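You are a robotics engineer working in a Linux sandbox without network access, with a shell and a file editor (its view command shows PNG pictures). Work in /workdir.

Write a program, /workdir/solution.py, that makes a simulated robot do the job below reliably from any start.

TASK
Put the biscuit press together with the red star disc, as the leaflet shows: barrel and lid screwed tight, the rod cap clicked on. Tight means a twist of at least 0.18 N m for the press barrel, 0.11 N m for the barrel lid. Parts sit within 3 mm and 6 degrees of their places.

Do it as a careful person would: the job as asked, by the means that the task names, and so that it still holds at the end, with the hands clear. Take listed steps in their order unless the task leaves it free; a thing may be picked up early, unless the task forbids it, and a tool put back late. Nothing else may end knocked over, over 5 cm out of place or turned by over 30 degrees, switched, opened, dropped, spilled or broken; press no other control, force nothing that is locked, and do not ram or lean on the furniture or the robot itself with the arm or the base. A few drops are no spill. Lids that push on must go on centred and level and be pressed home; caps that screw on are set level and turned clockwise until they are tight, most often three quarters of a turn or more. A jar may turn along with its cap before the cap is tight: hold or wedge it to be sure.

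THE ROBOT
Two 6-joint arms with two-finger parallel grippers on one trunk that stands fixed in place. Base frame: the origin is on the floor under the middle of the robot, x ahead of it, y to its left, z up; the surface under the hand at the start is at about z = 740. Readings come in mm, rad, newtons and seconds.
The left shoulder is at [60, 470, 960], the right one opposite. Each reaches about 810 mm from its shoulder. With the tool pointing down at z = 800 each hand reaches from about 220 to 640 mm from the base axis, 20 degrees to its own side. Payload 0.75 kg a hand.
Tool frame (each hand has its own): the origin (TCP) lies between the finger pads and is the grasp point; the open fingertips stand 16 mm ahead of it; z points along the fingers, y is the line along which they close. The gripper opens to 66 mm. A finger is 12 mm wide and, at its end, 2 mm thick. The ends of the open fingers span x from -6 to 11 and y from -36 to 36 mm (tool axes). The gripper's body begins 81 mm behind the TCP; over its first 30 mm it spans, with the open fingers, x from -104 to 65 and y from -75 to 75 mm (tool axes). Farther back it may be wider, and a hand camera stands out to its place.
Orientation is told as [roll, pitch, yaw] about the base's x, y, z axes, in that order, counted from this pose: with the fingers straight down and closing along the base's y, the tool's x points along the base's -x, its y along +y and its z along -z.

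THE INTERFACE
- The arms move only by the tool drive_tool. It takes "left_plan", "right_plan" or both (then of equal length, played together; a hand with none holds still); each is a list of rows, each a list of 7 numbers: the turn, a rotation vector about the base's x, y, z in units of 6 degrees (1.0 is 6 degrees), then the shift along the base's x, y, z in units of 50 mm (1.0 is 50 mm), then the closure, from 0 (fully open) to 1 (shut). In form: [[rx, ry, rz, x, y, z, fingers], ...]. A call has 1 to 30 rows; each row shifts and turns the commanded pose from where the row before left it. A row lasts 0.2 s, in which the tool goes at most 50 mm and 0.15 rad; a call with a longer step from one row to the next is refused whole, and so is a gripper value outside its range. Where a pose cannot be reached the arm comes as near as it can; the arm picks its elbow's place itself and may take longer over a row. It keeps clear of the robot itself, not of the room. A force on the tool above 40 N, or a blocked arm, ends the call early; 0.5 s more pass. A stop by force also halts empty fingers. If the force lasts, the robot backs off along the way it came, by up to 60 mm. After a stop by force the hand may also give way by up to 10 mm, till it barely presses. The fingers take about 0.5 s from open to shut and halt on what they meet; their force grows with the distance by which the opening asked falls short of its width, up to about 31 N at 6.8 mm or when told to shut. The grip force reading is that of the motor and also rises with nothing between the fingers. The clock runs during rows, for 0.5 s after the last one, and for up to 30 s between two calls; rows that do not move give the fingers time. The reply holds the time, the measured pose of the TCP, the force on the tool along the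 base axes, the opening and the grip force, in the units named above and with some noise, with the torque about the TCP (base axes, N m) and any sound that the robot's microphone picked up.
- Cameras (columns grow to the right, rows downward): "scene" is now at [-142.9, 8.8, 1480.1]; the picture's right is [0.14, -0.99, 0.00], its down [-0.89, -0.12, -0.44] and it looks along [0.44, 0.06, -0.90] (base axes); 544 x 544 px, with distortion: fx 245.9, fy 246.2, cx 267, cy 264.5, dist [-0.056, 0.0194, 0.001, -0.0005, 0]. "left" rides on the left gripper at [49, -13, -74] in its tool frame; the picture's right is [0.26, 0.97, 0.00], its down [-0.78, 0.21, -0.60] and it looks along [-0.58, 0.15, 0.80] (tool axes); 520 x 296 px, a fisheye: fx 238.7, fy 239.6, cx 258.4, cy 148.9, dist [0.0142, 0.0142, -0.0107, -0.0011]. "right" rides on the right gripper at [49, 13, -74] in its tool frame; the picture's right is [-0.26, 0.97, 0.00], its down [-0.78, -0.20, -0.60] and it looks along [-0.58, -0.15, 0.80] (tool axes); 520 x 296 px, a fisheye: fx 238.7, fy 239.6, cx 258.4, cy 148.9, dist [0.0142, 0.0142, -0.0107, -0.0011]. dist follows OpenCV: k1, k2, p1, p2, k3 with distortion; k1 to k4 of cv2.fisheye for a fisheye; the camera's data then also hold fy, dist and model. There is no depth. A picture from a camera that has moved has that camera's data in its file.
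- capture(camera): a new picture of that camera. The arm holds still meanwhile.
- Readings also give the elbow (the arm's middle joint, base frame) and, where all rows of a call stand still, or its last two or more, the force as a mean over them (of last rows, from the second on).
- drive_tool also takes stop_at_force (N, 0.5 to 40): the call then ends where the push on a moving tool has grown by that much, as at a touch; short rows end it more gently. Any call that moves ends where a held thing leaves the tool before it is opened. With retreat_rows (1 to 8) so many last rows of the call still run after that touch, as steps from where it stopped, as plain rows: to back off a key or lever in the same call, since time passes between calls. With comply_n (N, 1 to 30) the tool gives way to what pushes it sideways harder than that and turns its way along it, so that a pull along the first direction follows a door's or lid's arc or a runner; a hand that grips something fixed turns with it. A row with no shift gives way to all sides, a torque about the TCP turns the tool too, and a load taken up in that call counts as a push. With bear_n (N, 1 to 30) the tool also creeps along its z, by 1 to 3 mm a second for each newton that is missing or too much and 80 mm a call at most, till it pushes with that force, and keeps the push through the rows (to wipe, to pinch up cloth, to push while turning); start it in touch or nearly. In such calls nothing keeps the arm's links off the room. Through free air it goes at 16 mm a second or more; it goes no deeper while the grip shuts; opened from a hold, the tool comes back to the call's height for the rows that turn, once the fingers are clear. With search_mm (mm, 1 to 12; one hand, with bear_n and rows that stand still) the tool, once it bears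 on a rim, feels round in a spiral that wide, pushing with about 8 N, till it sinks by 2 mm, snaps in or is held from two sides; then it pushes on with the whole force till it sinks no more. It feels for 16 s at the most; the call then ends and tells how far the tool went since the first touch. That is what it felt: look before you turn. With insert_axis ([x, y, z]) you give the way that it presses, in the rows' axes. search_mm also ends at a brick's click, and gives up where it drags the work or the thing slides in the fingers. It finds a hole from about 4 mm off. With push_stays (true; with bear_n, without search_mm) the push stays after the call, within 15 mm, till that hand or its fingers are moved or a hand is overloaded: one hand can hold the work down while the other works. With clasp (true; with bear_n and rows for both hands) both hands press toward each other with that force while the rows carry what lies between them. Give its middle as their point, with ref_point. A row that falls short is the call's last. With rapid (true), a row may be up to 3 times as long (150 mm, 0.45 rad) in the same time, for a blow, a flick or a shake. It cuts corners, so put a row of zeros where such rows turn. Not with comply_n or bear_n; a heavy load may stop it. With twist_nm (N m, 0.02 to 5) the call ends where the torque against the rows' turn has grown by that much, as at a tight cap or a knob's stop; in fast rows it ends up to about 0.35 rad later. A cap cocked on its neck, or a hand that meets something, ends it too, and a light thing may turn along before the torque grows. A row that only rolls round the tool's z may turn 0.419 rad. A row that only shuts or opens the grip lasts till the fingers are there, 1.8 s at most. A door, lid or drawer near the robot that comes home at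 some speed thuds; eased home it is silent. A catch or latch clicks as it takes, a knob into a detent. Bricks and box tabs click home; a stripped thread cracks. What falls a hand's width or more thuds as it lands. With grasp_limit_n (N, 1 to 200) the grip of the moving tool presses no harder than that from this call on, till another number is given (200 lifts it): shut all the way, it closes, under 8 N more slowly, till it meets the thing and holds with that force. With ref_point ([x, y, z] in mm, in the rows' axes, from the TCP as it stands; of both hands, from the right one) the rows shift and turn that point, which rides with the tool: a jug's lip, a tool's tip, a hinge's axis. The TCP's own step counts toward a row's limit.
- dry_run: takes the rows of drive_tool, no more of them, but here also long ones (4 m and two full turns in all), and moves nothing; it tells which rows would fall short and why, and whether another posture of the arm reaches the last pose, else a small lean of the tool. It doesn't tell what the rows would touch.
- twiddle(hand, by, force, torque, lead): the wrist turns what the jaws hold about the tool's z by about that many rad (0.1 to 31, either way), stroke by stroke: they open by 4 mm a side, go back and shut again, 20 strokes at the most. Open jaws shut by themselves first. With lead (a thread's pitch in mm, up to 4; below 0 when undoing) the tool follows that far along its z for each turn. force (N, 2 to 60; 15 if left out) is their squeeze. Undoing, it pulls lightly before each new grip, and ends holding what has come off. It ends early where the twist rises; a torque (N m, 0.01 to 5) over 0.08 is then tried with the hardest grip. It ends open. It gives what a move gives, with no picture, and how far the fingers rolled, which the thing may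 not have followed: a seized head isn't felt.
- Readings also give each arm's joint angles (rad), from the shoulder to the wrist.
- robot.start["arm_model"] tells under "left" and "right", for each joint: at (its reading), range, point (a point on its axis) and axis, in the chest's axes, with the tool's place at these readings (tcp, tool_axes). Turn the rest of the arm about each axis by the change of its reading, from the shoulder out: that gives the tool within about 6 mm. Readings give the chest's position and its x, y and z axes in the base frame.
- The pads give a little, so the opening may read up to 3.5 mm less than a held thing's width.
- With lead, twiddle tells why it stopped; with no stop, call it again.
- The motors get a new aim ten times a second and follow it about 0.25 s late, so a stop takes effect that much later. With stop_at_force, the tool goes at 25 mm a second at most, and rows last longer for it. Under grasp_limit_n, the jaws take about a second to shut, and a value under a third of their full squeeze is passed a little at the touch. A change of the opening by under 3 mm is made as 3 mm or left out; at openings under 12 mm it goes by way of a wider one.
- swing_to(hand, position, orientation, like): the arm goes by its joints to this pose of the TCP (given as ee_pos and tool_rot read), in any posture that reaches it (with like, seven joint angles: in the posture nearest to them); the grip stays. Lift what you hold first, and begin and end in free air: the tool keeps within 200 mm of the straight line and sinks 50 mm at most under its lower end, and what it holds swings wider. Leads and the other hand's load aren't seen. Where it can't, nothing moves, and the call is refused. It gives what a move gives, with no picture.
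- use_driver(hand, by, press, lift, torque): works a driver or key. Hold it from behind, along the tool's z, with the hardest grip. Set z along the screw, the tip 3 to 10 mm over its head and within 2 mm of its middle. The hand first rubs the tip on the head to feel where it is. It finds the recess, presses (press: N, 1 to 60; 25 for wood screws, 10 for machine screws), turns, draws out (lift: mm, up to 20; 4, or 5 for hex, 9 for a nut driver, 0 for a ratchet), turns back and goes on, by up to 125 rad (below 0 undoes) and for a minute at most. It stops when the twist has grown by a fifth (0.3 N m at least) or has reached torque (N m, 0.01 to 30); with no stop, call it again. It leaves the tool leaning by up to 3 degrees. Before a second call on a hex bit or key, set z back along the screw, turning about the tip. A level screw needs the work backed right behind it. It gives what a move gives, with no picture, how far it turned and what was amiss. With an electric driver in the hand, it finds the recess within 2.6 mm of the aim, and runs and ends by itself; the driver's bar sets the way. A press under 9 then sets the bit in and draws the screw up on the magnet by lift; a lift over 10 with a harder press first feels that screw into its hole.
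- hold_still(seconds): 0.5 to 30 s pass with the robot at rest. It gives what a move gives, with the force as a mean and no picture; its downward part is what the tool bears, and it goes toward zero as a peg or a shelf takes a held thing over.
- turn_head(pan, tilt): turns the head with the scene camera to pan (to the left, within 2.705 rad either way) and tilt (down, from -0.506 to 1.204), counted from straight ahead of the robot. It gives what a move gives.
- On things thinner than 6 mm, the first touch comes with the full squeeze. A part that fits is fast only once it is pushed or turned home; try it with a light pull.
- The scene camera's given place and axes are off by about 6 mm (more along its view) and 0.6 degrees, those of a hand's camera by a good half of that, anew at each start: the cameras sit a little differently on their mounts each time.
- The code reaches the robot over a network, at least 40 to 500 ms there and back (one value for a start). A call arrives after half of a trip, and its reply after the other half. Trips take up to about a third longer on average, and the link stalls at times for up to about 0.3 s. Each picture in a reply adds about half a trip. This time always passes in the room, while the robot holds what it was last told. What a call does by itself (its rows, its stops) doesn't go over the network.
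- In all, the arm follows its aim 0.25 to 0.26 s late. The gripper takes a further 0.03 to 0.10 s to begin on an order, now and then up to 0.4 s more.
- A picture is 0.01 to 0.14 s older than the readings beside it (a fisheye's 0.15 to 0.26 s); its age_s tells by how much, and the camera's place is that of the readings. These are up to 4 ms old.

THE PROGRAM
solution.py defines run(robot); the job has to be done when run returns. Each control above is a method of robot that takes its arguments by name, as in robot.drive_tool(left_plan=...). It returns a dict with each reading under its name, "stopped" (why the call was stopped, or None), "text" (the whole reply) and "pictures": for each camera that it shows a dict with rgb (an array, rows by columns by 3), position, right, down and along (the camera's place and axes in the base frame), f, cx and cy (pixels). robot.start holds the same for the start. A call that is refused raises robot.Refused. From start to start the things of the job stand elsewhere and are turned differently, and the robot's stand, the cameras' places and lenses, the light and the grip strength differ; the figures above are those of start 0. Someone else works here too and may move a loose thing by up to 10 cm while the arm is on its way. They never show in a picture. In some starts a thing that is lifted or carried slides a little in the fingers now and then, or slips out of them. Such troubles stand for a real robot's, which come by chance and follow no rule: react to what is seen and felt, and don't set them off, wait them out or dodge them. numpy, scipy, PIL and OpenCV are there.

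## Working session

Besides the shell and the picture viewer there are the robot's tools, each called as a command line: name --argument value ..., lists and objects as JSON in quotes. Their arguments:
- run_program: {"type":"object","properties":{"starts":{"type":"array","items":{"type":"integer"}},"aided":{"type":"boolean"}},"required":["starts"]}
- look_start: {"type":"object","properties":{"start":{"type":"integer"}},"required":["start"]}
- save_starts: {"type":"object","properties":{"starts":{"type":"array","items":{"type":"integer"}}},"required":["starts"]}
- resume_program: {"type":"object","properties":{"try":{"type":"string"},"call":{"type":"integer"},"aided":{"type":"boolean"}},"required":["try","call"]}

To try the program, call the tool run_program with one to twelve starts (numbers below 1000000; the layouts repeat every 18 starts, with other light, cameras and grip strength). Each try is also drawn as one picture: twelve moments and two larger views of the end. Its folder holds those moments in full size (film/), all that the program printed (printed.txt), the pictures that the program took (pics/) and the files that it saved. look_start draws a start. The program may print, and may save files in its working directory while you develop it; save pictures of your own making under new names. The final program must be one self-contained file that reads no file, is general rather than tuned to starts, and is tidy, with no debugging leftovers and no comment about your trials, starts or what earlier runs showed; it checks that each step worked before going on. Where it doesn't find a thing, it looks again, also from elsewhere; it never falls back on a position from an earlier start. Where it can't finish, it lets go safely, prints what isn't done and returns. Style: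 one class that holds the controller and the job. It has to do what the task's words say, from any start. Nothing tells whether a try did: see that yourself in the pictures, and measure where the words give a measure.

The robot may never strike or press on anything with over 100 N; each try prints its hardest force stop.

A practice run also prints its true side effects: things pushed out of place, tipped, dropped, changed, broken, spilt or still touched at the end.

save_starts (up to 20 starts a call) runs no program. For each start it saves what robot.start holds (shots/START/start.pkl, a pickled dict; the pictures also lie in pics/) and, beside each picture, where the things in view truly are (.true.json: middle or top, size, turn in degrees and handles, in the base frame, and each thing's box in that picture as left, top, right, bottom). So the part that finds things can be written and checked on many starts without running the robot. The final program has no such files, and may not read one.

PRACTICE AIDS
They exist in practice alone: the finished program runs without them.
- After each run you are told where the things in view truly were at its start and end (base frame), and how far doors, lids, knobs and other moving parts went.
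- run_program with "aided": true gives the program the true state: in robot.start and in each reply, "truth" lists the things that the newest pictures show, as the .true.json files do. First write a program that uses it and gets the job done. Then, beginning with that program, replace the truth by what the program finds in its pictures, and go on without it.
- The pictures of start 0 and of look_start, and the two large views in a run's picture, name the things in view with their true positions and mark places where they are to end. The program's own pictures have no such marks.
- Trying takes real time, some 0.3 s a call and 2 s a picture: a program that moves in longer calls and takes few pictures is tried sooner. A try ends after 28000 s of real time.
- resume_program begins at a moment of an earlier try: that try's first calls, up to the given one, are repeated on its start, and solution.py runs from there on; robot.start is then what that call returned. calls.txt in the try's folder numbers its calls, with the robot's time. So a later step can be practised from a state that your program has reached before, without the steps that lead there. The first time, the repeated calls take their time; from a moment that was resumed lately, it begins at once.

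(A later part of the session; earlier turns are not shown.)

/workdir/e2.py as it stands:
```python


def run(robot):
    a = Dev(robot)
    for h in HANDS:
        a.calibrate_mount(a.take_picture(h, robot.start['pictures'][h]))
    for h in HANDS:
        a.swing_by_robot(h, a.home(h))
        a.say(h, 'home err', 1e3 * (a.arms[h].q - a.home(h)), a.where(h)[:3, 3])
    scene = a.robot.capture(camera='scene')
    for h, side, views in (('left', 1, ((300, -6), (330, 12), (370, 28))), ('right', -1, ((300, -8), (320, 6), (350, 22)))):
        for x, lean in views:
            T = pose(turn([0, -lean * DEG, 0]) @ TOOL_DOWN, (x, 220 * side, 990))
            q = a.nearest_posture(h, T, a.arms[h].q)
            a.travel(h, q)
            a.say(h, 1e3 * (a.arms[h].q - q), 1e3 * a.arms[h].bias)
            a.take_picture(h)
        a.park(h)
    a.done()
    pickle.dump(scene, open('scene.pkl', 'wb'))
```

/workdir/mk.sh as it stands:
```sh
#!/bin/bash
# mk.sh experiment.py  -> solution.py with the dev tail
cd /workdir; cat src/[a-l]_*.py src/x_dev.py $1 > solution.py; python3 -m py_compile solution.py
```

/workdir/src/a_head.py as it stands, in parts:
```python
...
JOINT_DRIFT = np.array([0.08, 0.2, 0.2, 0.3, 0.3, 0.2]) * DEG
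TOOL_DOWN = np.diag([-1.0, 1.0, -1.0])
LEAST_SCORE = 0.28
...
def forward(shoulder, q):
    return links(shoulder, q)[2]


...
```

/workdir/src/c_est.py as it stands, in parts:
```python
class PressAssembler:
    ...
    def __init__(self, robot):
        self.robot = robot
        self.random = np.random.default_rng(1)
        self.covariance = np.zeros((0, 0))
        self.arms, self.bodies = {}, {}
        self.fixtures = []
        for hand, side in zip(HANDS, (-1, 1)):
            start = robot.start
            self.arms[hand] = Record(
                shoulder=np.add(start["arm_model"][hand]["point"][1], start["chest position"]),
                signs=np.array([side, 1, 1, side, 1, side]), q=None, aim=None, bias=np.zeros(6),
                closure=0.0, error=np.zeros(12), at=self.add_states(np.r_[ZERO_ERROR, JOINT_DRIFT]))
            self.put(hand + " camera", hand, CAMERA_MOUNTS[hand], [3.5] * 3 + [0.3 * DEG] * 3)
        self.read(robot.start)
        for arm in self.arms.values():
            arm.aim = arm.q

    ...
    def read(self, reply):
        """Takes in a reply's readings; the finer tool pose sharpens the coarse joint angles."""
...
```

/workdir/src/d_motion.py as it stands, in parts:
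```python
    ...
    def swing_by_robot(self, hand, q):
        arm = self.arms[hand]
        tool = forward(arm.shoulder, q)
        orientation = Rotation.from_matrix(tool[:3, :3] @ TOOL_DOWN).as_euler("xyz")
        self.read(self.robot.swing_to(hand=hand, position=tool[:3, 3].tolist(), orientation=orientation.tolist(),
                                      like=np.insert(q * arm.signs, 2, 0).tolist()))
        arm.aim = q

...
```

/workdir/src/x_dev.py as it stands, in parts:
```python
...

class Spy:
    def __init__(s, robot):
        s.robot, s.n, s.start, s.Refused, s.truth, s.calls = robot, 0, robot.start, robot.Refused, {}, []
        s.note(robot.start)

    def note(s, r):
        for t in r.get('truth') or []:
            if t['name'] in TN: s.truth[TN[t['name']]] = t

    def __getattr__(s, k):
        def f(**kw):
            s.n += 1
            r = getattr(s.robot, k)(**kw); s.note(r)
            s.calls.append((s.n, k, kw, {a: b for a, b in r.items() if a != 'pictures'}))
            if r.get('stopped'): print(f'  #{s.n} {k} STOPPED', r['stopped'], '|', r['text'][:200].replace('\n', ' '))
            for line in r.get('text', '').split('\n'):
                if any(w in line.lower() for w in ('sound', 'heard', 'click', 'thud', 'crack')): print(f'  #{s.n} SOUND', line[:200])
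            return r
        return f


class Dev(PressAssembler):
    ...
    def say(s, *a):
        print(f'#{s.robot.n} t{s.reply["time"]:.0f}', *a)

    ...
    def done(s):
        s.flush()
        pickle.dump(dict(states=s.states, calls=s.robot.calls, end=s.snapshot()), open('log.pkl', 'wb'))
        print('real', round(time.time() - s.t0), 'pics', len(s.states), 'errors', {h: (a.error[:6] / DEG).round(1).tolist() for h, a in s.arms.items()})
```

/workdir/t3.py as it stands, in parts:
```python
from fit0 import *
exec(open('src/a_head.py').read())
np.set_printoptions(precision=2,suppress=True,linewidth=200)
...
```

run_program --starts '[18,19,20,21,22,23,24,25,26]' --aided true

```text
start 18: the program ran to its end; ended at 29 s after 17 calls; force stops 0; side effects: none; picture: runs/008_start18/film.png
truly, at the start (base frame, mm): biscuit press foot ring middle [360.0, 102.0, 760.0], turned -166.0 degrees; red star disc middle [290.0, 290.0, 760.0], turned -90.0 degrees; piston middle [470.0, 222.0, 765.0], turned -105.0 degrees; plunger rod middle [405.0, -205.0, 827.0], turned -90.0 degrees; wooden palm grip middle [277.0, -72.0, 760.0], turned -72.0 degrees; press barrel middle [424.0, 386.0, 773.0], turned -26.0 degrees; barrel lid middle [427.0, -48.0, 758.0], turned -13.0 degrees; rod cap middle [361.0, -84.0, 756.0], turned -23.0 degrees; parts board middle [350.0, 290.0, 748.0], turned -90.0 degrees; blue flower disc middle [290.0, 355.0, 760.0], turned -90.0 degrees; yellow round disc middle [290.0, 225.0, 760.0], turned -90.0 degrees; parts board middle [350.0, -150.0, 759.0], turned -90.0 degrees; leaflet middle [610.0, 70.0, 873.0], turned -90.0 degrees
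truly, at the end (base frame, mm): biscuit press foot ring middle [360.0, 102.0, 760.0], turned -166.0 degrees; red star disc middle [290.0, 290.0, 760.0], turned -90.0 degrees; piston middle [470.0, 222.0, 765.0], turned -105.0 degrees; plunger rod middle [405.0, -205.0, 827.0], turned -90.0 degrees; wooden palm grip middle [277.0, -72.0, 760.0], turned -72.0 degrees; press barrel middle [424.0, 386.0, 773.0], turned -26.0 degrees; barrel lid middle [427.0, -48.0, 758.0], turned -13.0 degrees; rod cap middle [361.0, -84.0, 756.0], turned -23.0 degrees; blue flower disc middle [290.0, 355.0, 760.0], turned -90.0 degrees; yellow round disc middle [290.0, 225.0, 760.0], turned -90.0 degrees; parts board middle [350.0, 290.0, 748.0], turned -90.0 degrees; parts board middle [350.0, -150.0, 759.0], turned -90.0 degrees
#1 t2 left home err [ 4.1 22.5 -4.9 -1.5 -3.  -3.7] [ 258.6  362.5 1051.9]
#2 t4 right home err [ 8.9 22.1 -3.7 -3.2  2.3 10.2] [ 256.5 -361.  1051.5]
#4 t8 left [-0.4 14.1 12.1 -0.9 -7.2  5.7] [  0.4 -14.1 -12.1   0.9   7.2  -5.7]
#6 t11 left [ 0.1  1.9 -2.1  1.2  4.1 -9. ] [  0.3 -16.  -10.   -0.3   3.1   3.3]
#8 t13 left [-3.1 -1.3 -3.  -2.5  6.   0.3] [  3.4 -14.7  -7.    2.2  -2.8   3. ]
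#11 t21 right [-4.4 20.1  4.1  4.6 -4.4 -3.5] [  4.4 -20.1  -4.1  -4.6   4.4   3.5]
#13 t23 right [ 3.2 -2.6  0.4 -1.5  3.5  0.5] [  1.2 -17.6  -4.5  -3.1   0.9   3.1]
#15 t26 right [ 3.8  2.8 -1.6 -1.5  0.7  6.4] [ -2.5 -20.4  -2.9  -1.6   0.2  -3.4]
real 37 pics 8 errors {'left': [0.0, 0.0, 0.0, 0.0, 0.0, 0.0], 'right': [0.0, 0.0, 0.0, 0.0, 0.0, 0.0]}

start 19: the program ran to its end; ended at 30 s after 17 calls; force stops 0; side effects: none; picture: runs/008_start19/film.png
truly, at the start (base frame, mm): biscuit press foot ring middle [440.0, 84.0, 760.0], turned -27.0 degrees; red star disc middle [390.0, 290.0, 760.0], turned -90.0 degrees; piston middle [492.0, 175.0, 764.0], turned 115.0 degrees; plunger rod middle [509.0, -228.0, 827.0], turned -91.0 degrees; wooden palm grip middle [381.0, -171.0, 760.0], turned -9.0 degrees; press barrel middle [564.0, 334.0, 772.0], turned -50.0 degrees; barrel lid middle [556.0, 88.0, 750.0], turned 164.0 degrees; rod cap middle [452.0, -242.0, 756.0], turned -6.0 degrees; yellow round disc middle [390.0, 225.0, 760.0], turned -90.0 degrees; parts board middle [450.0, 290.0, 748.0], turned -90.0 degrees; blue flower disc middle [390.0, 355.0, 760.0], turned -90.0 degrees; parts board middle [455.0, -172.0, 759.0], turned -91.0 degrees; leaflet middle [710.0, 70.0, 873.0], turned -90.0 degrees
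truly, at the end (base frame, mm): biscuit press foot ring middle [440.0, 84.0, 760.0], turned -27.0 degrees; red star disc middle [390.0, 290.0, 760.0], turned -90.0 degrees; piston middle [492.0, 175.0, 764.0], turned 115.0 degrees; plunger rod middle [509.0, -228.0, 827.0], turned -91.0 degrees; wooden palm grip middle [381.0, -171.0, 760.0], turned -9.0 degrees; press barrel middle [564.0, 334.0, 772.0], turned -50.0 degrees; barrel lid middle [556.0, 88.0, 750.0], turned 164.0 degrees; rod cap middle [452.0, -242.0, 756.0], turned -6.0 degrees; blue flower disc middle [390.0, 355.0, 760.0], turned -90.0 degrees; yellow round disc middle [390.0, 225.0, 760.0], turned -90.0 degrees; parts board middle [450.0, 290.0, 748.0], turned -90.0 degrees; parts board middle [455.0, -172.0, 759.0], turned -91.0 degrees
#1 t2 left home err [-2.9 17.1 -3.5  2.6 -1.  -6.1] [ 257.   362.2 1052.9]
#2 t4 right home err [ 0.9 18.  -2.2  1.2  1.9  6.6] [ 256.2 -362.3 1052.2]
#4 t8 left [ 1.4 21.2  4.4 -3.2 -4.6  3.9] [ -1.4 -21.2  -4.4   3.2   4.6  -3.9]
#6 t11 left [-1.2 -6.4  1.8  0.4  3.1 -5.4] [ -0.2 -14.8  -6.2   2.8   1.5   1.5]
#8 t13 left [ 0.4  1.4 -6.2 -3.1  5.9  2.1] [ -0.5 -14.8  -0.    5.9  -4.5  -0.6]
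#11 t21 right [-1.3 17.4  7.2  2.6 -7.1 -2.1] [  1.3 -17.4  -7.2  -2.6   7.1   2.1]
#13 t23 right [ 1.  -6.1  2.5 -2.6  6.2 -2.5] [  0.3 -11.3  -9.7   0.    1.    4.6]
#15 t26 right [-0.1  4.3 -4.4  1.2  2.3  7.6] [  0.4 -15.6  -5.3  -1.2  -1.4  -3. ]
real 36 pics 8 errors {'left': [0.0, 0.0, 0.0, 0.0, 0.0, 0.0], 'right': [0.0, 0.0, 0.0, 0.0, 0.0, 0.0]}

start 20: the program ran to its end; ended at 29 s after 17 calls; force stops 0; side effects: none; picture: runs/008_start20/film.png
truly, at the start (base frame, mm): biscuit press foot ring middle [497.0, -42.0, 760.0], turned 72.0 degrees; red star disc middle [424.0, 191.0, 760.0], turned -88.0 degrees; piston middle [603.0, 271.0, 764.0], turned 69.0 degrees; plunger rod middle [561.0, -321.0, 827.0], turned -92.0 degrees; wooden palm grip middle [468.0, -296.0, 760.0], turned 174.0 degrees; press barrel middle [495.0, 268.0, 773.0], turned 70.0 degrees; barrel lid middle [586.0, -173.0, 758.0], turned -45.0 degrees; rod cap middle [481.0, -147.0, 752.0], turned -177.0 degrees; yellow round disc middle [427.0, 126.0, 760.0], turned -88.0 degrees; blue flower disc middle [422.0, 256.0, 760.0], turned -88.0 degrees; parts board middle [509.0, -264.0, 759.0], turned -92.0 degrees; parts board middle [484.0, 193.0, 748.0], turned -88.0 degrees
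truly, at the end (base frame, mm): biscuit press foot ring middle [497.0, -42.0, 760.0], turned 72.0 degrees; red star disc middle [424.0, 191.0, 760.0], turned -88.0 degrees; piston middle [603.0, 271.0, 764.0], turned 69.0 degrees; plunger rod middle [561.0, -321.0, 827.0], turned -92.0 degrees; wooden palm grip middle [468.0, -296.0, 760.0], turned 174.0 degrees; press barrel middle [495.0, 268.0, 773.0], turned 70.0 degrees; barrel lid middle [586.0, -173.0, 758.0], turned -45.0 degrees; rod cap middle [481.0, -147.0, 752.0], turned -177.0 degrees; blue flower disc middle [422.0, 256.0, 760.0], turned -88.0 degrees; parts board middle [509.0, -264.0, 759.0], turned -92.0 degrees; yellow round disc middle [427.0, 126.0, 760.0], turned -88.0 degrees; parts board middle [484.0, 193.0, 748.0], turned -88.0 degrees
#1 t2 left home err [-5.1 20.8 -4.9  0.9  5.7 -9.1] [ 256.   361.9 1052.2]
#2 t4 right home err [ 3.9 22.7 -5.6  1.4  4.4  4.7] [ 256.4 -361.3 1052. ]
#4 t8 left [ 3.1 19.1 11.3 -3.6 -9.5  2.1] [ -3.1 -19.1 -11.3   3.6   9.5  -2.1]
#6 t10 left [ -2.2 -10.2   2.6   2.7   2.6   0. ] [ -0.9  -8.9 -13.8   0.9   6.9  -2.1]
#8 t13 left [-1.9 -1.  -8.3  0.9  6.9 -5.1] [ 1.  -8.9 -5.5 -0.1 -0.   3. ]
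#11 t21 right [-1.8 16.3  6.8 -2.3 -4.1 -5.7] [  1.8 -16.3  -6.8   2.3   4.1   5.7]
#13 t23 right [ 0.6 -6.5  8.   1.8 -0.8  3.1] [  1.2  -9.7 -14.8   0.6   4.9   2.5]
#15 t26 right [ 0.5  4.  -1.4 -0.7  1.7  5.2] [  0.7 -13.8 -13.4   1.3   3.2  -2.6]
real 36 pics 8 errors {'left': [0.0, 0.0, 0.0, 0.0, 0.0, 0.0], 'right': [0.0, 0.0, 0.0, 0.0, 0.0, 0.0]}

start 21: the program ran to its end; ended at 35 s after 17 calls; force stops 0; side effects: none; picture: runs/008_start21/film.png
truly, at the start (base frame, mm): biscuit press foot ring middle [360.0, -16.0, 760.0], turned -42.0 degrees; red star disc middle [290.0, 249.0, 760.0], turned -87.0 degrees; piston middle [397.0, 174.0, 767.0], turned 94.0 degrees; plunger rod middle [413.0, -267.0, 827.0], turned -87.0 degrees; wooden palm grip middle [467.0, -305.0, 760.0], turned -109.0 degrees; press barrel middle [484.0, 379.0, 765.0], turned -79.0 degrees; barrel lid middle [459.0, -153.0, 758.0], turned 4.0 degrees; rod cap middle [381.0, -150.0, 756.0], turned 159.0 degrees; yellow round disc middle [293.0, 184.0, 760.0], turned -87.0 degrees; parts board middle [355.0, -214.0, 759.0], turned -87.0 degrees; parts board middle [349.0, 253.0, 748.0], turned -87.0 degrees; leaflet middle [610.0, 20.0, 873.0], turned -90.0 degrees; blue flower disc middle [286.0, 314.0, 760.0], turned -87.0 degrees
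truly, at the end (base frame, mm): biscuit press foot ring middle [360.0, -16.0, 760.0], turned -42.0 degrees; red star disc middle [290.0, 249.0, 760.0], turned -87.0 degrees; piston middle [397.0, 174.0, 767.0], turned 94.0 degrees; plunger rod middle [413.0, -267.0, 827.0], turned -87.0 degrees; wooden palm grip middle [467.0, -305.0, 760.0], turned -109.0 degrees; press barrel middle [484.0, 379.0, 765.0], turned -79.0 degrees; barrel lid middle [459.0, -153.0, 758.0], turned 4.0 degrees; rod cap middle [381.0, -150.0, 756.0], turned 159.0 degrees; blue flower disc middle [286.0, 314.0, 760.0], turned -87.0 degrees; parts board middle [349.0, 253.0, 748.0], turned -87.0 degrees; yellow round disc middle [293.0, 184.0, 760.0], turned -87.0 degrees; parts board middle [355.0, -214.0, 759.0], turned -87.0 degrees
#1 t2 left home err [ -6.   23.9  -3.4   1.    6.2 -10. ] [ 255.9  361.7 1051.1]
#2 t4 right home err [ 4.  18.5 -4.   0.8  5.2  9.9] [ 255.8 -361.9 1052.5]
#4 t9 left [ 0.8 18.2  2.4  0.3 -0.5  2.4] [ -0.8 -18.2  -2.4  -0.3   0.5  -2.4]
#6 t12 left [ 0.8 -1.9  7.2  1.  -2.  -0.4] [ -1.6 -16.3  -9.6  -1.4   2.5  -2. ]
#8 t16 left [-0.5 -1.3 -2.1 -2.8  0.5 -1. ] [ -1.1 -15.   -7.5   1.4   2.   -1. ]
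#11 t24 right [ 1.8 16.8  2.3  0.9  1.2  3.6] [ -1.8 -16.8  -2.3  -0.9  -1.2  -3.6]
#13 t27 right [-1.7 -2.2  5.5 -2.6 -3.8 -5.7] [ -0.1 -14.6  -7.8   1.6   2.6   2.1]
#15 t30 right [-3.  -1.2  0.3  6.   0.5 -6.1] [  2.9 -13.4  -8.1  -4.4   2.1   8.2]
real 41 pics 8 errors {'left': [0.0, 0.0, 0.0, 0.0, 0.0, 0.0], 'right': [0.0, 0.0, 0.0, 0.0, 0.0, 0.0]}

start 22: the program ran to its end; ended at 32 s after 17 calls; force stops 0; side effects: none; picture: runs/008_start22/film.png
truly, at the start (base frame, mm): biscuit press foot ring middle [422.0, 60.0, 760.0], turned -114.0 degrees; red star disc middle [390.0, 240.0, 760.0], turned -90.0 degrees; piston middle [559.0, 355.0, 764.0], turned 72.0 degrees; plunger rod middle [505.0, -255.0, 827.0], turned -90.0 degrees; wooden palm grip middle [356.0, -315.0, 757.0], turned -124.0 degrees; press barrel middle [534.0, 263.0, 773.0], turned -17.0 degrees; barrel lid middle [520.0, -60.0, 750.0], turned 45.0 degrees; rod cap middle [417.0, -304.0, 756.0], turned 32.0 degrees; yellow round disc middle [390.0, 175.0, 760.0], turned -90.0 degrees; parts board middle [450.0, -200.0, 759.0], turned -90.0 degrees; parts board middle [450.0, 240.0, 748.0], turned -90.0 degrees; blue flower disc middle [390.0, 305.0, 760.0], turned -90.0 degrees; leaflet middle [710.0, -78.0, 873.0], turned -93.0 degrees
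truly, at the end (base frame, mm): biscuit press foot ring middle [422.0, 60.0, 760.0], turned -114.0 degrees; red star disc middle [390.0, 240.0, 760.0], turned -90.0 degrees; piston middle [559.0, 355.0, 764.0], turned 72.0 degrees; plunger rod middle [505.0, -255.0, 827.0], turned -90.0 degrees; wooden palm grip middle [356.0, -315.0, 757.0], turned -124.0 degrees; press barrel middle [534.0, 263.0, 773.0], turned -17.0 degrees; barrel lid middle [520.0, -60.0, 750.0], turned 45.0 degrees; rod cap middle [417.0, -304.0, 756.0], turned 32.0 degrees; blue flower disc middle [390.0, 305.0, 760.0], turned -90.0 degrees; yellow round disc middle [390.0, 175.0, 760.0], turned -90.0 degrees; parts board middle [450.0, 240.0, 748.0], turned -90.0 degrees; parts board middle [450.0, -200.0, 759.0], turned -90.0 degrees
#1 t2 left home err [-4.5 17.8 -2.6  0.5  5.5 -5.4] [ 255.5  362.  1052.1]
#2 t4 right home err [-0.2 21.2 -2.9  1.6 -4.6  3.5] [ 257.9 -361.8 1051.7]
#4 t8 left [ 0.7 20.5 -0.3  0.5  0.1  4.2] [ -0.7 -20.5   0.3  -0.5  -0.1  -4.2]
#6 t11 left [-2.8 -8.5 11.2  1.8  0.  -5.7] [  2.1 -11.9 -10.9  -2.3  -0.1   1.6]
#8 t14 left [ 0.5  6.6 -5.  -5.8  3.4  3.3] [  1.6 -18.5  -5.9   3.5  -3.5  -1.7]
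#11 t22 right [-0.4 13.5 10.3  2.7 -6.3 -1.1] [  0.4 -13.5 -10.3  -2.7   6.3   1.1]
#13 t25 right [ 3.3  1.3 -1.6 -4.9  8.1  0.8] [ -2.9 -14.7  -8.6   2.2  -1.8   0.3]
#15 t28 right [-1.6  0.3 -0.8  3.3  0.1  1.3] [ -1.3 -15.   -7.8  -1.   -1.9  -0.9]
real 39 pics 8 errors {'left': [0.0, 0.0, 0.0, 0.0, 0.0, 0.0], 'right': [0.0, 0.0, 0.0, 0.0, 0.0, 0.0]}

start 23: the program ran to its end; ended at 34 s after 17 calls; force stops 0; side effects: none; picture: runs/008_start23/film.png
truly, at the start (base frame, mm): biscuit press foot ring middle [434.0, 28.0, 760.0], turned -135.0 degrees; red star disc middle [390.0, 240.0, 760.0], turned -90.0 degrees; piston middle [495.0, 195.0, 767.0], turned -90.0 degrees; plunger rod middle [505.0, -255.0, 827.0], turned -90.0 degrees; wooden palm grip middle [442.0, -240.0, 760.0], turned 10.0 degrees; press barrel middle [523.0, 311.0, 773.0], turned 73.0 degrees; barrel lid middle [534.0, -126.0, 758.0], turned 95.0 degrees; rod cap middle [370.0, -242.0, 756.0], turned -122.0 degrees; yellow round disc middle [390.0, 175.0, 760.0], turned -90.0 degrees; parts board middle [450.0, -200.0, 759.0], turned -90.0 degrees; blue flower disc middle [390.0, 305.0, 760.0], turned -90.0 degrees; parts board middle [450.0, 240.0, 748.0], turned -90.0 degrees; leaflet middle [699.0, -27.0, 873.0], turned -90.0 degrees
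truly, at the end (base frame, mm): biscuit press foot ring middle [434.0, 28.0, 760.0], turned -135.0 degrees; red star disc middle [390.0, 240.0, 760.0], turned -90.0 degrees; piston middle [495.0, 195.0, 767.0], turned -90.0 degrees; plunger rod middle [505.0, -255.0, 827.0], turned -90.0 degrees; wooden palm grip middle [442.0, -240.0, 760.0], turned 10.0 degrees; press barrel middle [523.0, 311.0, 773.0], turned 73.0 degrees; barrel lid middle [534.0, -126.0, 758.0], turned 95.0 degrees; rod cap middle [370.0, -242.0, 756.0], turned -122.0 degrees; blue flower disc middle [390.0, 305.0, 760.0], turned -90.0 degrees; yellow round disc middle [390.0, 175.0, 760.0], turned -90.0 degrees; parts board middle [450.0, 240.0, 748.0], turned -90.0 degrees; parts board middle [450.0, -200.0, 759.0], turned -90.0 degrees
#1 t2 left home err [-3.1 21.6 -4.3  0.9  5.4 -8. ] [ 256.4  362.4 1051.8]
#2 t4 right home err [ 5.1 20.6 -2.5 -0.6  3.6  6.1] [ 256.1 -361.6 1051.5]
#4 t9 left [ 3.3 14.2  5.8 -1.4 -1.5  0.2] [ -3.3 -14.2  -5.8   1.4   1.5  -0.2]
#6 t12 left [ 0.8  1.6  1.1 -2.8  2.7  3.5] [ -4.1 -15.8  -6.9   4.2  -1.3  -3.6]
#8 t15 left [-1.7  3.  -1.5  3.3 -1.2 -1.2] [ -2.4 -18.8  -5.3   0.8  -0.   -2.4]
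#11 t23 right [ 1.8 22.2 -1.5 -1.2  0.2  4.8] [ -1.8 -22.2   1.5   1.2  -0.2  -4.8]
#13 t26 right [-1.6 -4.6  5.9  1.8  2.4 -6. ] [ -0.2 -17.6  -4.4  -0.7  -2.6   1.3]
#15 t29 right [ 0.6 -4.7  4.1  1.3 -4.6 -0.3] [ -0.7 -12.9  -8.5  -2.    2.    1.6]
real 40 pics 8 errors {'left': [0.0, 0.0, 0.0, 0.0, 0.0, 0.0], 'right': [0.0, 0.0, 0.0, 0.0, 0.0, 0.0]}

start 24: the program ran to its end; ended at 29 s after 17 calls; force stops 0; side effects: none; picture: runs/008_start24/film.png
truly, at the start (base frame, mm): biscuit press foot ring middle [370.0, -43.0, 760.0], turned -34.0 degrees; red star disc middle [340.0, 190.0, 760.0], turned -90.0 degrees; piston middle [439.0, 254.0, 767.0], turned -166.0 degrees; plunger rod middle [469.0, -306.0, 827.0], turned -86.0 degrees; wooden palm grip middle [318.0, -304.0, 760.0], turned 102.0 degrees; press barrel middle [584.0, 149.0, 765.0], turned -168.0 degrees; barrel lid middle [490.0, 24.0, 750.0], turned -124.0 degrees; rod cap middle [411.0, -351.0, 756.0], turned 148.0 degrees; yellow round disc middle [340.0, 125.0, 760.0], turned -90.0 degrees; parts board middle [400.0, 190.0, 748.0], turned -90.0 degrees; blue flower disc middle [340.0, 255.0, 760.0], turned -90.0 degrees; parts board middle [410.0, -255.0, 759.0], turned -86.0 degrees; leaflet middle [654.0, -123.0, 873.0], turned -90.0 degrees
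truly, at the end (base frame, mm): biscuit press foot ring middle [370.0, -43.0, 760.0], turned -34.0 degrees; red star disc middle [340.0, 190.0, 760.0], turned -90.0 degrees; piston middle [439.0, 254.0, 767.0], turned -166.0 degrees; plunger rod middle [469.0, -306.0, 827.0], turned -86.0 degrees; wooden palm grip middle [318.0, -304.0, 760.0], turned 102.0 degrees; press barrel middle [584.0, 149.0, 765.0], turned -168.0 degrees; barrel lid middle [490.0, 24.0, 750.0], turned -124.0 degrees; rod cap middle [411.0, -351.0, 756.0], turned 148.0 degrees; blue flower disc middle [340.0, 255.0, 760.0], turned -90.0 degrees; parts board middle [410.0, -255.0, 759.0], turned -86.0 degrees; parts board middle [400.0, 190.0, 748.0], turned -90.0 degrees; yellow round disc middle [340.0, 125.0, 760.0], turned -90.0 degrees
#1 t2 left home err [ 2.1 21.2 -5.4 -3.8 -0.3 -0.4] [ 257.5  361.9 1052.3]
#2 t4 right home err [ 1.3 18.2  0.1  1.6 -0.7  3.1] [ 256.2 -362.  1051.2]
#4 t8 left [ 0.3 14.3  9.2  0.2 -6.4  2.1] [ -0.3 -14.3  -9.2  -0.2   6.4  -2.1]
#6 t10 left [ 0.7  0.6 -0.2  0.2  5.3  2.6] [ -1.1 -14.9  -9.1  -0.4   1.1  -4.7]
#8 t13 left [-0.5  1.6 -1.1 -1.9  0.5 -3. ] [ -0.6 -16.5  -7.9   1.5   0.6  -1.7]
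#11 t20 right [-1.1 17.4  5.   1.9 -3.  -0.6] [  1.1 -17.4  -5.   -1.9   3.    0.6]
#13 t23 right [ 0.1 -2.1  3.2 -1.6  0.3  0.6] [  1.  -15.2  -8.3  -0.3   2.7   0. ]
#15 t25 right [-0.1  2.3 -0.5  4.5 -0.7 -0.1] [  1.1 -17.5  -7.8  -4.9   3.4   0.1]
real 36 pics 8 errors {'left': [0.0, 0.0, 0.0, 0.0, 0.0, 0.0], 'right': [0.0, 0.0, 0.0, 0.0, 0.0, 0.0]}

start 25: the program ran to its end; ended at 34 s after 17 calls; force stops 0; side effects: none; picture: runs/008_start25/film.png
truly, at the start (base frame, mm): biscuit press foot ring middle [365.0, 43.0, 760.0], turned -15.0 degrees; red star disc middle [290.0, 240.0, 760.0], turned -90.0 degrees; piston middle [355.0, 195.0, 767.0], turned -123.0 degrees; plunger rod middle [405.0, -255.0, 827.0], turned -90.0 degrees; wooden palm grip middle [408.0, -315.0, 757.0], turned 128.0 degrees; press barrel middle [496.0, 234.0, 765.0], turned 0.0 degrees; barrel lid middle [452.0, -94.0, 755.0], turned -99.0 degrees; rod cap middle [350.0, -298.0, 756.0], turned -13.0 degrees; yellow round disc middle [290.0, 175.0, 760.0], turned -90.0 degrees; parts board middle [350.0, 240.0, 748.0], turned -90.0 degrees; parts board middle [350.0, -200.0, 759.0], turned -90.0 degrees; blue flower disc middle [290.0, 305.0, 760.0], turned -90.0 degrees; leaflet middle [610.0, 20.0, 873.0], turned -90.0 degrees
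truly, at the end (base frame, mm): biscuit press foot ring middle [365.0, 43.0, 760.0], turned -15.0 degrees; red star disc middle [290.0, 240.0, 760.0], turned -90.0 degrees; piston middle [355.0, 195.0, 767.0], turned -123.0 degrees; plunger rod middle [405.0, -255.0, 827.0], turned -90.0 degrees; wooden palm grip middle [408.0, -315.0, 757.0], turned 128.0 degrees; press barrel middle [496.0, 234.0, 765.0], turned 0.0 degrees; barrel lid middle [452.0, -94.0, 755.0], turned -99.0 degrees; rod cap middle [350.0, -298.0, 756.0], turned -13.0 degrees; blue flower disc middle [290.0, 305.0, 760.0], turned -90.0 degrees; parts board middle [350.0, 240.0, 748.0], turned -90.0 degrees; yellow round disc middle [290.0, 175.0, 760.0], turned -90.0 degrees; parts board middle [350.0, -200.0, 759.0], turned -90.0 degrees
#1 t2 left home err [-3.5 18.5 -4.4  0.5  6.5 -4.5] [ 255.7  362.2 1052.4]
#2 t4 right home err [ 5.8 22.1 -5.9  0.8  6.4  9.6] [ 255.9 -361.4 1052.1]
#4 t9 left [-0.3 14.6  8.  -2.6 -5.1  3.8] [  0.3 -14.6  -8.    2.6   5.1  -3.8]
#6 t12 left [ 3.3  0.3 -2.3 -0.5  4.  -1.1] [ -3.  -14.9  -5.7   3.    1.1  -2.7]
#8 t16 left [-2.3 -0.2  3.   1.5 -1.7 -3.8] [ -0.7 -14.7  -8.7   1.6   2.9   1.1]
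#11 t24 right [ 1.3 16.6  5.  -0.4 -4.3 -2.8] [ -1.3 -16.6  -5.    0.4   4.3   2.8]
#13 t27 right [-2.7 -3.   6.7  1.5  0.2 -0.9] [  1.4 -13.6 -11.7  -1.1   4.    3.8]
#15 t30 right [ 3.3 -1.7 -0.9  0.9  1.7  1.9] [ -1.9 -12.  -10.9  -2.    2.3   1.9]
real 39 pics 8 errors {'left': [0.0, 0.0, 0.0, 0.0, 0.0, 0.0], 'right': [0.0, 0.0, 0.0, 0.0, 0.0, 0.0]}

start 26: the program ran to its end; ended at 30 s after 17 calls; force stops 0; side effects: none; picture: runs/008_start26/film.png
truly, at the start (base frame, mm): biscuit press foot ring middle [345.0, 47.0, 760.0], turned -9.0 degrees; red star disc middle [299.0, 244.0, 760.0], turned -87.0 degrees; piston middle [394.0, 224.0, 767.0], turned 64.0 degrees; plunger rod middle [418.0, -262.0, 827.0], turned -91.0 degrees; wooden palm grip middle [431.0, -311.0, 760.0], turned 84.0 degrees; press barrel middle [444.0, 345.0, 773.0], turned -136.0 degrees; barrel lid middle [453.0, 23.0, 750.0], turned -157.0 degrees; rod cap middle [379.0, -82.0, 750.0], turned 15.0 degrees; yellow round disc middle [303.0, 180.0, 760.0], turned -87.0 degrees; parts board middle [363.0, -206.0, 759.0], turned -91.0 degrees; parts board middle [359.0, 248.0, 748.0], turned -87.0 degrees; blue flower disc middle [296.0, 309.0, 760.0], turned -87.0 degrees; leaflet middle [611.0, 8.0, 873.0], turned -91.0 degrees
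truly, at the end (base frame, mm): biscuit press foot ring middle [345.0, 47.0, 760.0], turned -9.0 degrees; red star disc middle [299.0, 244.0, 760.0], turned -87.0 degrees; piston middle [394.0, 224.0, 767.0], turned 64.0 degrees; plunger rod middle [418.0, -262.0, 827.0], turned -91.0 degrees; wooden palm grip middle [431.0, -311.0, 760.0], turned 84.0 degrees; press barrel middle [444.0, 345.0, 773.0], turned -136.0 degrees; barrel lid middle [453.0, 23.0, 750.0], turned -157.0 degrees; rod cap middle [379.0, -82.0, 750.0], turned 15.0 degrees; blue flower disc middle [296.0, 309.0, 760.0], turned -87.0 degrees; parts board middle [359.0, 248.0, 748.0], turned -87.0 degrees; yellow round disc middle [303.0, 180.0, 760.0], turned -87.0 degrees; parts board middle [363.0, -206.0, 759.0], turned -91.0 degrees
#1 t2 left home err [-2.2 17.6 -2.3  2.4  4.3 -3.5] [ 256.   362.9 1052.2]
#2 t4 right home err [ 1.5 25.1 -7.6  1.6  6.1  2.3] [ 256.9 -361.7 1052.2]
#4 t8 left [ 2.6 16.8  6.6  0.5 -3.1  4.3] [ -2.6 -16.8  -6.6  -0.5   3.1  -4.3]
#6 t11 left [-5.1 -0.5  1.4  1.3  2.8 -3.6] [  2.5 -16.4  -8.   -1.8   0.3  -0.7]
#8 t13 left [ 3.4  1.  -3.5 -2.2  1.5 -1. ] [ -0.9 -17.3  -4.5   0.4  -1.1   0.3]
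#11 t21 right [ 1.7 21.5  0.4 -1.2 -1.   3.6] [ -1.7 -21.5  -0.4   1.2   1.   -3.6]
#13 t24 right [-3.8 -5.8  7.1  1.3 -3.  -2.1] [  2.  -15.7  -7.5  -0.1   4.   -1.5]
#15 t27 right [ 4.  -8.2  7.6  2.1 -1.9 -1.2] [ -2.   -7.5 -15.1  -2.1   6.   -0.3]
real 36 pics 8 errors {'left': [0.0, 0.0, 0.0, 0.0, 0.0, 0.0], 'right': [0.0, 0.0, 0.0, 0.0, 0.0, 0.0]}
```

```bash
cd /workdir; python3 - <<'E'
s=open('src/x_dev.py').read()
s=s.replace("class Spy:","LOG = open('log.txt', 'w', buffering=1)\n\n\ndef note(*a):\n    print(*a, file=LOG)\n\n\nclass Spy:")
s=s.replace("print(f'  #","note(f'  #").replace("print(f'#{s.robot.n}","note(f'#{s.robot.n}").replace("        print('real'","        note('real'")
open('src/x_dev.py','w').write(s)
s=open('src/c_est.py').read()
s=s.replace("bias=np.zeros(6)","bias=SAG.copy()")
open('src/c_est.py','w').write(s)
s=open('src/a_head.py').read()
s=s.replace("TOOL_DOWN =","SAG = np.array([0.0, -0.015, -0.008, 0.0, 0.001, 0.0])\nTOOL_DOWN =")
open('src/a_head.py','w').write(s)
s=open('src/d_motion.py').read()
s=s.replace("""        tool = forward(arm.shoulder, q)
        orientation""","""        q = q + arm.bias
        tool = forward(arm.shoulder, q)
        orientation""")
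open('src/d_motion.py','w').write(s)
E
./mk.sh e2.py; python3 mont.py v/a.png 3 1.2 1 $(ls runs/008_start20/pics/0[01][1-9]_{left,right}.png)  $(ls runs/008_start25/pics/0[01][1-9]_{left,right}.png); ls runs/008_start20/pics
```

```text
000_left.json
000_left.png
000_right.json
000_right.png
000_scene.json
000_scene.png
003_scene.json
003_scene.png
005_left.json
005_left.png
008_left.json
008_left.png
010_left.json
010_left.png
014_right.json
014_right.png
017_right.json
017_right.png
019_right.json
019_right.png
```

run_program --starts '[27,28,29,30,31,32,33,34,35]' --aided true

```text
start 27: the program ran to its end; ended at 33 s after 17 calls; force stops 0; side effects: none; picture: runs/009_start27/film.png
truly, at the start (base frame, mm): biscuit press foot ring middle [335.0, 8.0, 760.0], turned 156.0 degrees; red star disc middle [290.0, 190.0, 760.0], turned -90.0 degrees; piston middle [471.0, 156.0, 764.0], turned 150.0 degrees; plunger rod middle [415.0, -306.0, 827.0], turned -92.0 degrees; wooden palm grip middle [340.0, -179.0, 760.0], turned -145.0 degrees; press barrel middle [368.0, 221.0, 773.0], turned -174.0 degrees; barrel lid middle [444.0, -184.0, 758.0], turned -156.0 degrees; rod cap middle [266.0, -342.0, 756.0], turned -2.0 degrees; yellow round disc middle [290.0, 125.0, 760.0], turned -90.0 degrees; parts board middle [350.0, 190.0, 748.0], turned -90.0 degrees; blue flower disc middle [290.0, 255.0, 760.0], turned -90.0 degrees; leaflet middle [602.0, 71.0, 873.0], turned -90.0 degrees; parts board middle [361.0, -250.0, 759.0], turned -92.0 degrees
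truly, at the end (base frame, mm): biscuit press foot ring middle [335.0, 8.0, 760.0], turned 156.0 degrees; red star disc middle [290.0, 190.0, 760.0], turned -90.0 degrees; piston middle [471.0, 156.0, 764.0], turned 150.0 degrees; plunger rod middle [415.0, -306.0, 827.0], turned -92.0 degrees; wooden palm grip middle [340.0, -179.0, 760.0], turned -145.0 degrees; press barrel middle [368.0, 221.0, 773.0], turned -174.0 degrees; barrel lid middle [444.0, -184.0, 758.0], turned -156.0 degrees; rod cap middle [266.0, -342.0, 756.0], turned -2.0 degrees; blue flower disc middle [290.0, 255.0, 760.0], turned -90.0 degrees; parts board middle [361.0, -250.0, 759.0], turned -92.0 degrees; parts board middle [350.0, 190.0, 748.0], turned -90.0 degrees; yellow round disc middle [290.0, 125.0, 760.0], turned -90.0 degrees

start 28: the program ran to its end; ended at 30 s after 17 calls; force stops 0; side effects: none; picture: runs/009_start28/film.png
truly, at the start (base frame, mm): biscuit press foot ring middle [514.0, 40.0, 760.0], turned -178.0 degrees; red star disc middle [398.0, 251.0, 760.0], turned -85.0 degrees; piston middle [576.0, 298.0, 764.0], turned 121.0 degrees; plunger rod middle [505.0, -255.0, 827.0], turned -90.0 degrees; wooden palm grip middle [570.0, -230.0, 757.0], turned 92.0 degrees; press barrel middle [557.0, 177.0, 774.0], turned 157.0 degrees; barrel lid middle [552.0, -132.0, 758.0], turned 100.0 degrees; rod cap middle [480.0, -194.0, 756.0], turned -164.0 degrees; yellow round disc middle [404.0, 187.0, 760.0], turned -85.0 degrees; blue flower disc middle [393.0, 316.0, 760.0], turned -85.0 degrees; parts board middle [458.0, 256.0, 748.0], turned -85.0 degrees; parts board middle [450.0, -200.0, 759.0], turned -90.0 degrees
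truly, at the end (base frame, mm): biscuit press foot ring middle [514.0, 40.0, 760.0], turned -178.0 degrees; red star disc middle [398.0, 251.0, 760.0], turned -85.0 degrees; piston middle [576.0, 298.0, 764.0], turned 121.0 degrees; plunger rod middle [505.0, -255.0, 827.0], turned -90.0 degrees; wooden palm grip middle [570.0, -230.0, 757.0], turned 92.0 degrees; press barrel middle [557.0, 177.0, 774.0], turned 157.0 degrees; barrel lid middle [552.0, -132.0, 758.0], turned 100.0 degrees; rod cap middle [480.0, -194.0, 756.0], turned -164.0 degrees; blue flower disc middle [393.0, 316.0, 760.0], turned -85.0 degrees; yellow round disc middle [404.0, 187.0, 760.0], turned -85.0 degrees; parts board middle [458.0, 256.0, 748.0], turned -85.0 degrees; parts board middle [450.0, -200.0, 759.0], turned -90.0 degrees

start 29: the program ran to its end; ended at 31 s after 17 calls; force stops 0; side effects: none; picture: runs/009_start29/film.png
truly, at the start (base frame, mm): biscuit press foot ring middle [380.0, 38.0, 760.0], turned 47.0 degrees; red star disc middle [290.0, 240.0, 760.0], turned -90.0 degrees; piston middle [395.0, 195.0, 767.0], turned -90.0 degrees; plunger rod middle [409.0, -259.0, 827.0], turned -94.0 degrees; wooden palm grip middle [309.0, -265.0, 760.0], turned -49.0 degrees; press barrel middle [432.0, 327.0, 774.0], turned -175.0 degrees; barrel lid middle [423.0, -115.0, 758.0], turned 69.0 degrees; rod cap middle [265.0, -203.0, 756.0], turned 44.0 degrees; yellow round disc middle [290.0, 175.0, 760.0], turned -90.0 degrees; parts board middle [357.0, -200.0, 759.0], turned -94.0 degrees; parts board middle [350.0, 240.0, 748.0], turned -90.0 degrees; leaflet middle [606.0, -51.0, 873.0], turned -86.0 degrees; blue flower disc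 middle [290.0, 305.0, 760.0], turned -90.0 degrees
truly, at the end (base frame, mm): biscuit press foot ring middle [380.0, 38.0, 760.0], turned 47.0 degrees; red star disc middle [290.0, 240.0, 760.0], turned -90.0 degrees; piston middle [395.0, 195.0, 767.0], turned -90.0 degrees; plunger rod middle [409.0, -259.0, 827.0], turned -94.0 degrees; wooden palm grip middle [309.0, -265.0, 760.0], turned -49.0 degrees; press barrel middle [432.0, 327.0, 774.0], turned -175.0 degrees; barrel lid middle [423.0, -115.0, 758.0], turned 69.0 degrees; rod cap middle [265.0, -203.0, 756.0], turned 44.0 degrees; blue flower disc middle [290.0, 305.0, 760.0], turned -90.0 degrees; parts board middle [350.0, 240.0, 748.0], turned -90.0 degrees; yellow round disc middle [290.0, 175.0, 760.0], turned -90.0 degrees; parts board middle [357.0, -200.0, 759.0], turned -94.0 degrees

start 30: the program ran to its end; ended at 29 s after 17 calls; force stops 0; side effects: none; picture: runs/009_start30/film.png
truly, at the start (base frame, mm): biscuit press foot ring middle [319.0, 87.0, 760.0], turned 72.0 degrees; red star disc middle [300.0, 293.0, 760.0], turned -87.0 degrees; piston middle [462.0, 384.0, 767.0], turned 87.0 degrees; plunger rod middle [400.0, -210.0, 827.0], turned -89.0 degrees; wooden palm grip middle [359.0, -243.0, 760.0], turned 179.0 degrees; press barrel middle [387.0, 281.0, 773.0], turned 4.0 degrees; barrel lid middle [434.0, -80.0, 758.0], turned -62.0 degrees; rod cap middle [321.0, -154.0, 756.0], turned -174.0 degrees; yellow round disc middle [303.0, 228.0, 760.0], turned -87.0 degrees; parts board middle [344.0, -156.0, 759.0], turned -89.0 degrees; parts board middle [359.0, 296.0, 748.0], turned -87.0 degrees; leaflet middle [592.0, 44.0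, 873.0], turned -90.0 degrees; blue flower disc middle [296.0, 358.0, 760.0], turned -87.0 degrees
truly, at the end (base frame, mm): biscuit press foot ring middle [319.0, 87.0, 760.0], turned 72.0 degrees; red star disc middle [300.0, 293.0, 760.0], turned -87.0 degrees; piston middle [462.0, 384.0, 767.0], turned 87.0 degrees; plunger rod middle [400.0, -210.0, 827.0], turned -89.0 degrees; wooden palm grip middle [359.0, -243.0, 760.0], turned 179.0 degrees; press barrel middle [387.0, 281.0, 773.0], turned 4.0 degrees; barrel lid middle [434.0, -80.0, 758.0], turned -62.0 degrees; rod cap middle [321.0, -154.0, 756.0], turned -174.0 degrees; blue flower disc middle [296.0, 358.0, 760.0], turned -87.0 degrees; yellow round disc middle [303.0, 228.0, 760.0], turned -87.0 degrees; parts board middle [359.0, 296.0, 748.0], turned -87.0 degrees; parts board middle [344.0, -156.0, 759.0], turned -89.0 degrees

start 31: the program ran to its end; ended at 29 s after 17 calls; force stops 0; side effects: none; picture: runs/009_start31/film.png
truly, at the start (base frame, mm): biscuit press foot ring middle [397.0, -24.0, 760.0], turned 106.0 degrees; red star disc middle [340.0, 240.0, 760.0], turned -90.0 degrees; piston middle [519.0, 297.0, 765.0], turned -81.0 degrees; plunger rod middle [455.0, -255.0, 827.0], turned -90.0 degrees; wooden palm grip middle [390.0, -280.0, 760.0], turned -83.0 degrees; press barrel middle [426.0, 346.0, 772.0], turned 45.0 degrees; barrel lid middle [460.0, -189.0, 758.0], turned 66.0 degrees; rod cap middle [277.0, -278.0, 750.0], turned 80.0 degrees; yellow round disc middle [340.0, 175.0, 760.0], turned -90.0 degrees; parts board middle [400.0, 240.0, 748.0], turned -90.0 degrees; parts board middle [400.0, -200.0, 759.0],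 turned -90.0 degrees; blue flower disc middle [340.0, 305.0, 760.0], turned -90.0 degrees; leaflet middle [661.0, -11.0, 873.0], turned -86.0 degrees
truly, at the end (base frame, mm): biscuit press foot ring middle [397.0, -24.0, 760.0], turned 106.0 degrees; red star disc middle [340.0, 240.0, 760.0], turned -90.0 degrees; piston middle [519.0, 297.0, 765.0], turned -81.0 degrees; plunger rod middle [455.0, -255.0, 827.0], turned -90.0 degrees; wooden palm grip middle [390.0, -280.0, 760.0], turned -83.0 degrees; press barrel middle [426.0, 346.0, 772.0], turned 45.0 degrees; barrel lid middle [460.0, -189.0, 758.0], turned 66.0 degrees; rod cap middle [277.0, -278.0, 750.0], turned 80.0 degrees; blue flower disc middle [340.0, 305.0, 760.0], turned -90.0 degrees; yellow round disc middle [340.0, 175.0, 760.0], turned -90.0 degrees; parts board middle [400.0, 240.0, 748.0], turned -90.0 degrees; parts board middle [400.0, -200.0, 759.0], turned -90.0 degrees

start 32: the program ran to its end; ended at 30 s after 17 calls; force stops 0; side effects: none; picture: runs/009_start32/film.png
truly, at the start (base frame, mm): biscuit press foot ring middle [371.0, 60.0, 760.0], turned 166.0 degrees; red star disc middle [330.0, 255.0, 760.0], turned -83.0 degrees; piston middle [428.0, 244.0, 767.0], turned 110.0 degrees; plunger rod middle [455.0, -255.0, 827.0], turned -90.0 degrees; wooden palm grip middle [373.0, -86.0, 757.0], turned -21.0 degrees; press barrel middle [462.0, 344.0, 773.0], turned -158.0 degrees; barrel lid middle [482.0, -175.0, 758.0], turned 101.0 degrees; rod cap middle [418.0, -299.0, 756.0], turned -77.0 degrees; parts board middle [400.0, -200.0, 759.0], turned -90.0 degrees; yellow round disc middle [338.0, 190.0, 760.0], turned -83.0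 degrees; parts board middle [390.0, 262.0, 748.0], turned -83.0 degrees; blue flower disc middle [322.0, 319.0, 760.0], turned -83.0 degrees; leaflet middle [653.0, 51.0, 873.0], turned -87.0 degrees
truly, at the end (base frame, mm): biscuit press foot ring middle [371.0, 60.0, 760.0], turned 166.0 degrees; red star disc middle [330.0, 255.0, 760.0], turned -83.0 degrees; piston middle [428.0, 244.0, 767.0], turned 110.0 degrees; plunger rod middle [455.0, -255.0, 827.0], turned -90.0 degrees; wooden palm grip middle [373.0, -86.0, 757.0], turned -21.0 degrees; press barrel middle [462.0, 344.0, 773.0], turned -158.0 degrees; barrel lid middle [482.0, -175.0, 758.0], turned 101.0 degrees; rod cap middle [418.0, -299.0, 756.0], turned -77.0 degrees; blue flower disc middle [322.0, 319.0, 760.0], turned -83.0 degrees; yellow round disc middle [338.0, 190.0, 760.0], turned -83.0 degrees; parts board middle [390.0, 262.0, 748.0], turned -83.0 degrees; parts board middle [400.0, -200.0, 759.0], turned -90.0 degrees

start 33: the program ran to its end; ended at 29 s after 17 calls; force stops 0; side effects: none; picture: runs/009_start33/film.png
truly, at the start (base frame, mm): biscuit press foot ring middle [400.0, 8.0, 760.0], turned -15.0 degrees; red star disc middle [343.0, 195.0, 760.0], turned -91.0 degrees; piston middle [491.0, 310.0, 764.0], turned -25.0 degrees; plunger rod middle [455.0, -305.0, 827.0], turned -90.0 degrees; wooden palm grip middle [323.0, -180.0, 760.0], turned 61.0 degrees; press barrel middle [502.0, 203.0, 773.0], turned -114.0 degrees; barrel lid middle [496.0, -121.0, 754.0], turned -15.0 degrees; rod cap middle [412.0, -339.0, 756.0], turned -68.0 degrees; parts board middle [400.0, -250.0, 759.0], turned -90.0 degrees; yellow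 round disc middle [341.0, 130.0, 760.0], turned -91.0 degrees; parts board middle [403.0, 193.0, 748.0], turned -91.0 degrees; blue flower disc middle [344.0, 260.0, 760.0], turned -91.0 degrees; leaflet middle [660.0, -30.0, 873.0], turned -90.0 degrees
truly, at the end (base frame, mm): biscuit press foot ring middle [400.0, 8.0, 760.0], turned -15.0 degrees; red star disc middle [343.0, 195.0, 760.0], turned -91.0 degrees; piston middle [491.0, 310.0, 764.0], turned -25.0 degrees; plunger rod middle [455.0, -305.0, 827.0], turned -90.0 degrees; wooden palm grip middle [323.0, -180.0, 760.0], turned 61.0 degrees; press barrel middle [502.0, 203.0, 773.0], turned -114.0 degrees; barrel lid middle [496.0, -121.0, 754.0], turned -15.0 degrees; rod cap middle [412.0, -339.0, 756.0], turned -68.0 degrees; blue flower disc middle [344.0, 260.0, 760.0], turned -91.0 degrees; parts board middle [400.0, -250.0, 759.0], turned -90.0 degrees; parts board middle [403.0, 193.0, 748.0], turned -91.0 degrees; yellow round disc middle [341.0, 130.0, 760.0], turned -91.0 degrees

start 34: the program ran to its end; ended at 29 s after 17 calls; force stops 0; side effects: none; picture: runs/009_start34/film.png
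truly, at the start (base frame, mm): biscuit press foot ring middle [381.0, 53.0, 760.0], turned 129.0 degrees; red star disc middle [290.0, 240.0, 760.0], turned -90.0 degrees; piston middle [360.0, 263.0, 767.0], turned -62.0 degrees; plunger rod middle [410.0, -253.0, 827.0], turned -91.0 degrees; wooden palm grip middle [287.0, -113.0, 760.0], turned -48.0 degrees; press barrel middle [465.0, 202.0, 770.0], turned -75.0 degrees; barrel lid middle [458.0, -72.0, 754.0], turned 112.0 degrees; rod cap middle [431.0, -206.0, 756.0], turned -175.0 degrees; yellow round disc middle [290.0, 175.0, 760.0], turned -90.0 degrees; parts board middle [350.0, 240.0, 748.0], turned -90.0 degrees; blue flower disc middle [290.0, 305.0, 760.0], turned -90.0 degrees; parts board middle [356.0, -196.0, 759.0], turned -91.0 degrees; leaflet middle [610.0, 20.0, 873.0], turned -90.0 degrees
truly, at the end (base frame, mm): biscuit press foot ring middle [381.0, 53.0, 760.0], turned 129.0 degrees; red star disc middle [290.0, 240.0, 760.0], turned -90.0 degrees; piston middle [360.0, 263.0, 767.0], turned -62.0 degrees; plunger rod middle [410.0, -253.0, 827.0], turned -91.0 degrees; wooden palm grip middle [287.0, -113.0, 760.0], turned -48.0 degrees; press barrel middle [465.0, 202.0, 770.0], turned -75.0 degrees; barrel lid middle [458.0, -72.0, 754.0], turned 112.0 degrees; rod cap middle [431.0, -206.0, 756.0], turned -175.0 degrees; blue flower disc middle [290.0, 305.0, 760.0], turned -90.0 degrees; parts board middle [350.0, 240.0, 748.0], turned -90.0 degrees; yellow round disc middle [290.0, 175.0, 760.0], turned -90.0 degrees; parts board middle [356.0, -196.0, 759.0], turned -91.0 degrees

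start 35: the program ran to its end; ended at 29 s after 17 calls; force stops 0; side effects: none; picture: runs/009_start35/film.png
truly, at the start (base frame, mm): biscuit press foot ring middle [373.0, 42.0, 760.0], turned 136.0 degrees; red star disc middle [340.0, 240.0, 760.0], turned -90.0 degrees; piston middle [522.0, 324.0, 764.0], turned 107.0 degrees; plunger rod middle [466.0, -248.0, 827.0], turned -83.0 degrees; wooden palm grip middle [340.0, -132.0, 760.0], turned -47.0 degrees; press barrel middle [424.0, 199.0, 773.0], turned 25.0 degrees; barrel lid middle [482.0, -148.0, 758.0], turned -144.0 degrees; rod cap middle [413.0, -238.0, 756.0], turned -146.0 degrees; yellow round disc middle [340.0, 175.0, 760.0], turned -90.0 degrees; parts board middle [400.0, 240.0, 748.0], turned -90.0 degrees; blue flower disc middle [340.0, 305.0, 760.0], turned -90.0 degrees; parts board middle [405.0, -200.0, 759.0], turned -83.0 degrees; leaflet middle [661.0, -14.0, 873.0], turned -96.0 degrees
truly, at the end (base frame, mm): biscuit press foot ring middle [373.0, 42.0, 760.0], turned 136.0 degrees; red star disc middle [340.0, 240.0, 760.0], turned -90.0 degrees; piston middle [522.0, 324.0, 764.0], turned 107.0 degrees; plunger rod middle [466.0, -248.0, 827.0], turned -83.0 degrees; wooden palm grip middle [340.0, -132.0, 760.0], turned -47.0 degrees; press barrel middle [424.0, 199.0, 773.0], turned 25.0 degrees; barrel lid middle [482.0, -148.0, 758.0], turned -144.0 degrees; rod cap middle [413.0, -238.0, 756.0], turned -146.0 degrees; blue flower disc middle [340.0, 305.0, 760.0], turned -90.0 degrees; yellow round disc middle [340.0, 175.0, 760.0], turned -90.0 degrees; parts board middle [400.0, 240.0, 748.0], turned -90.0 degrees; parts board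 middle [405.0, -200.0, 759.0], turned -83.0 degrees
```

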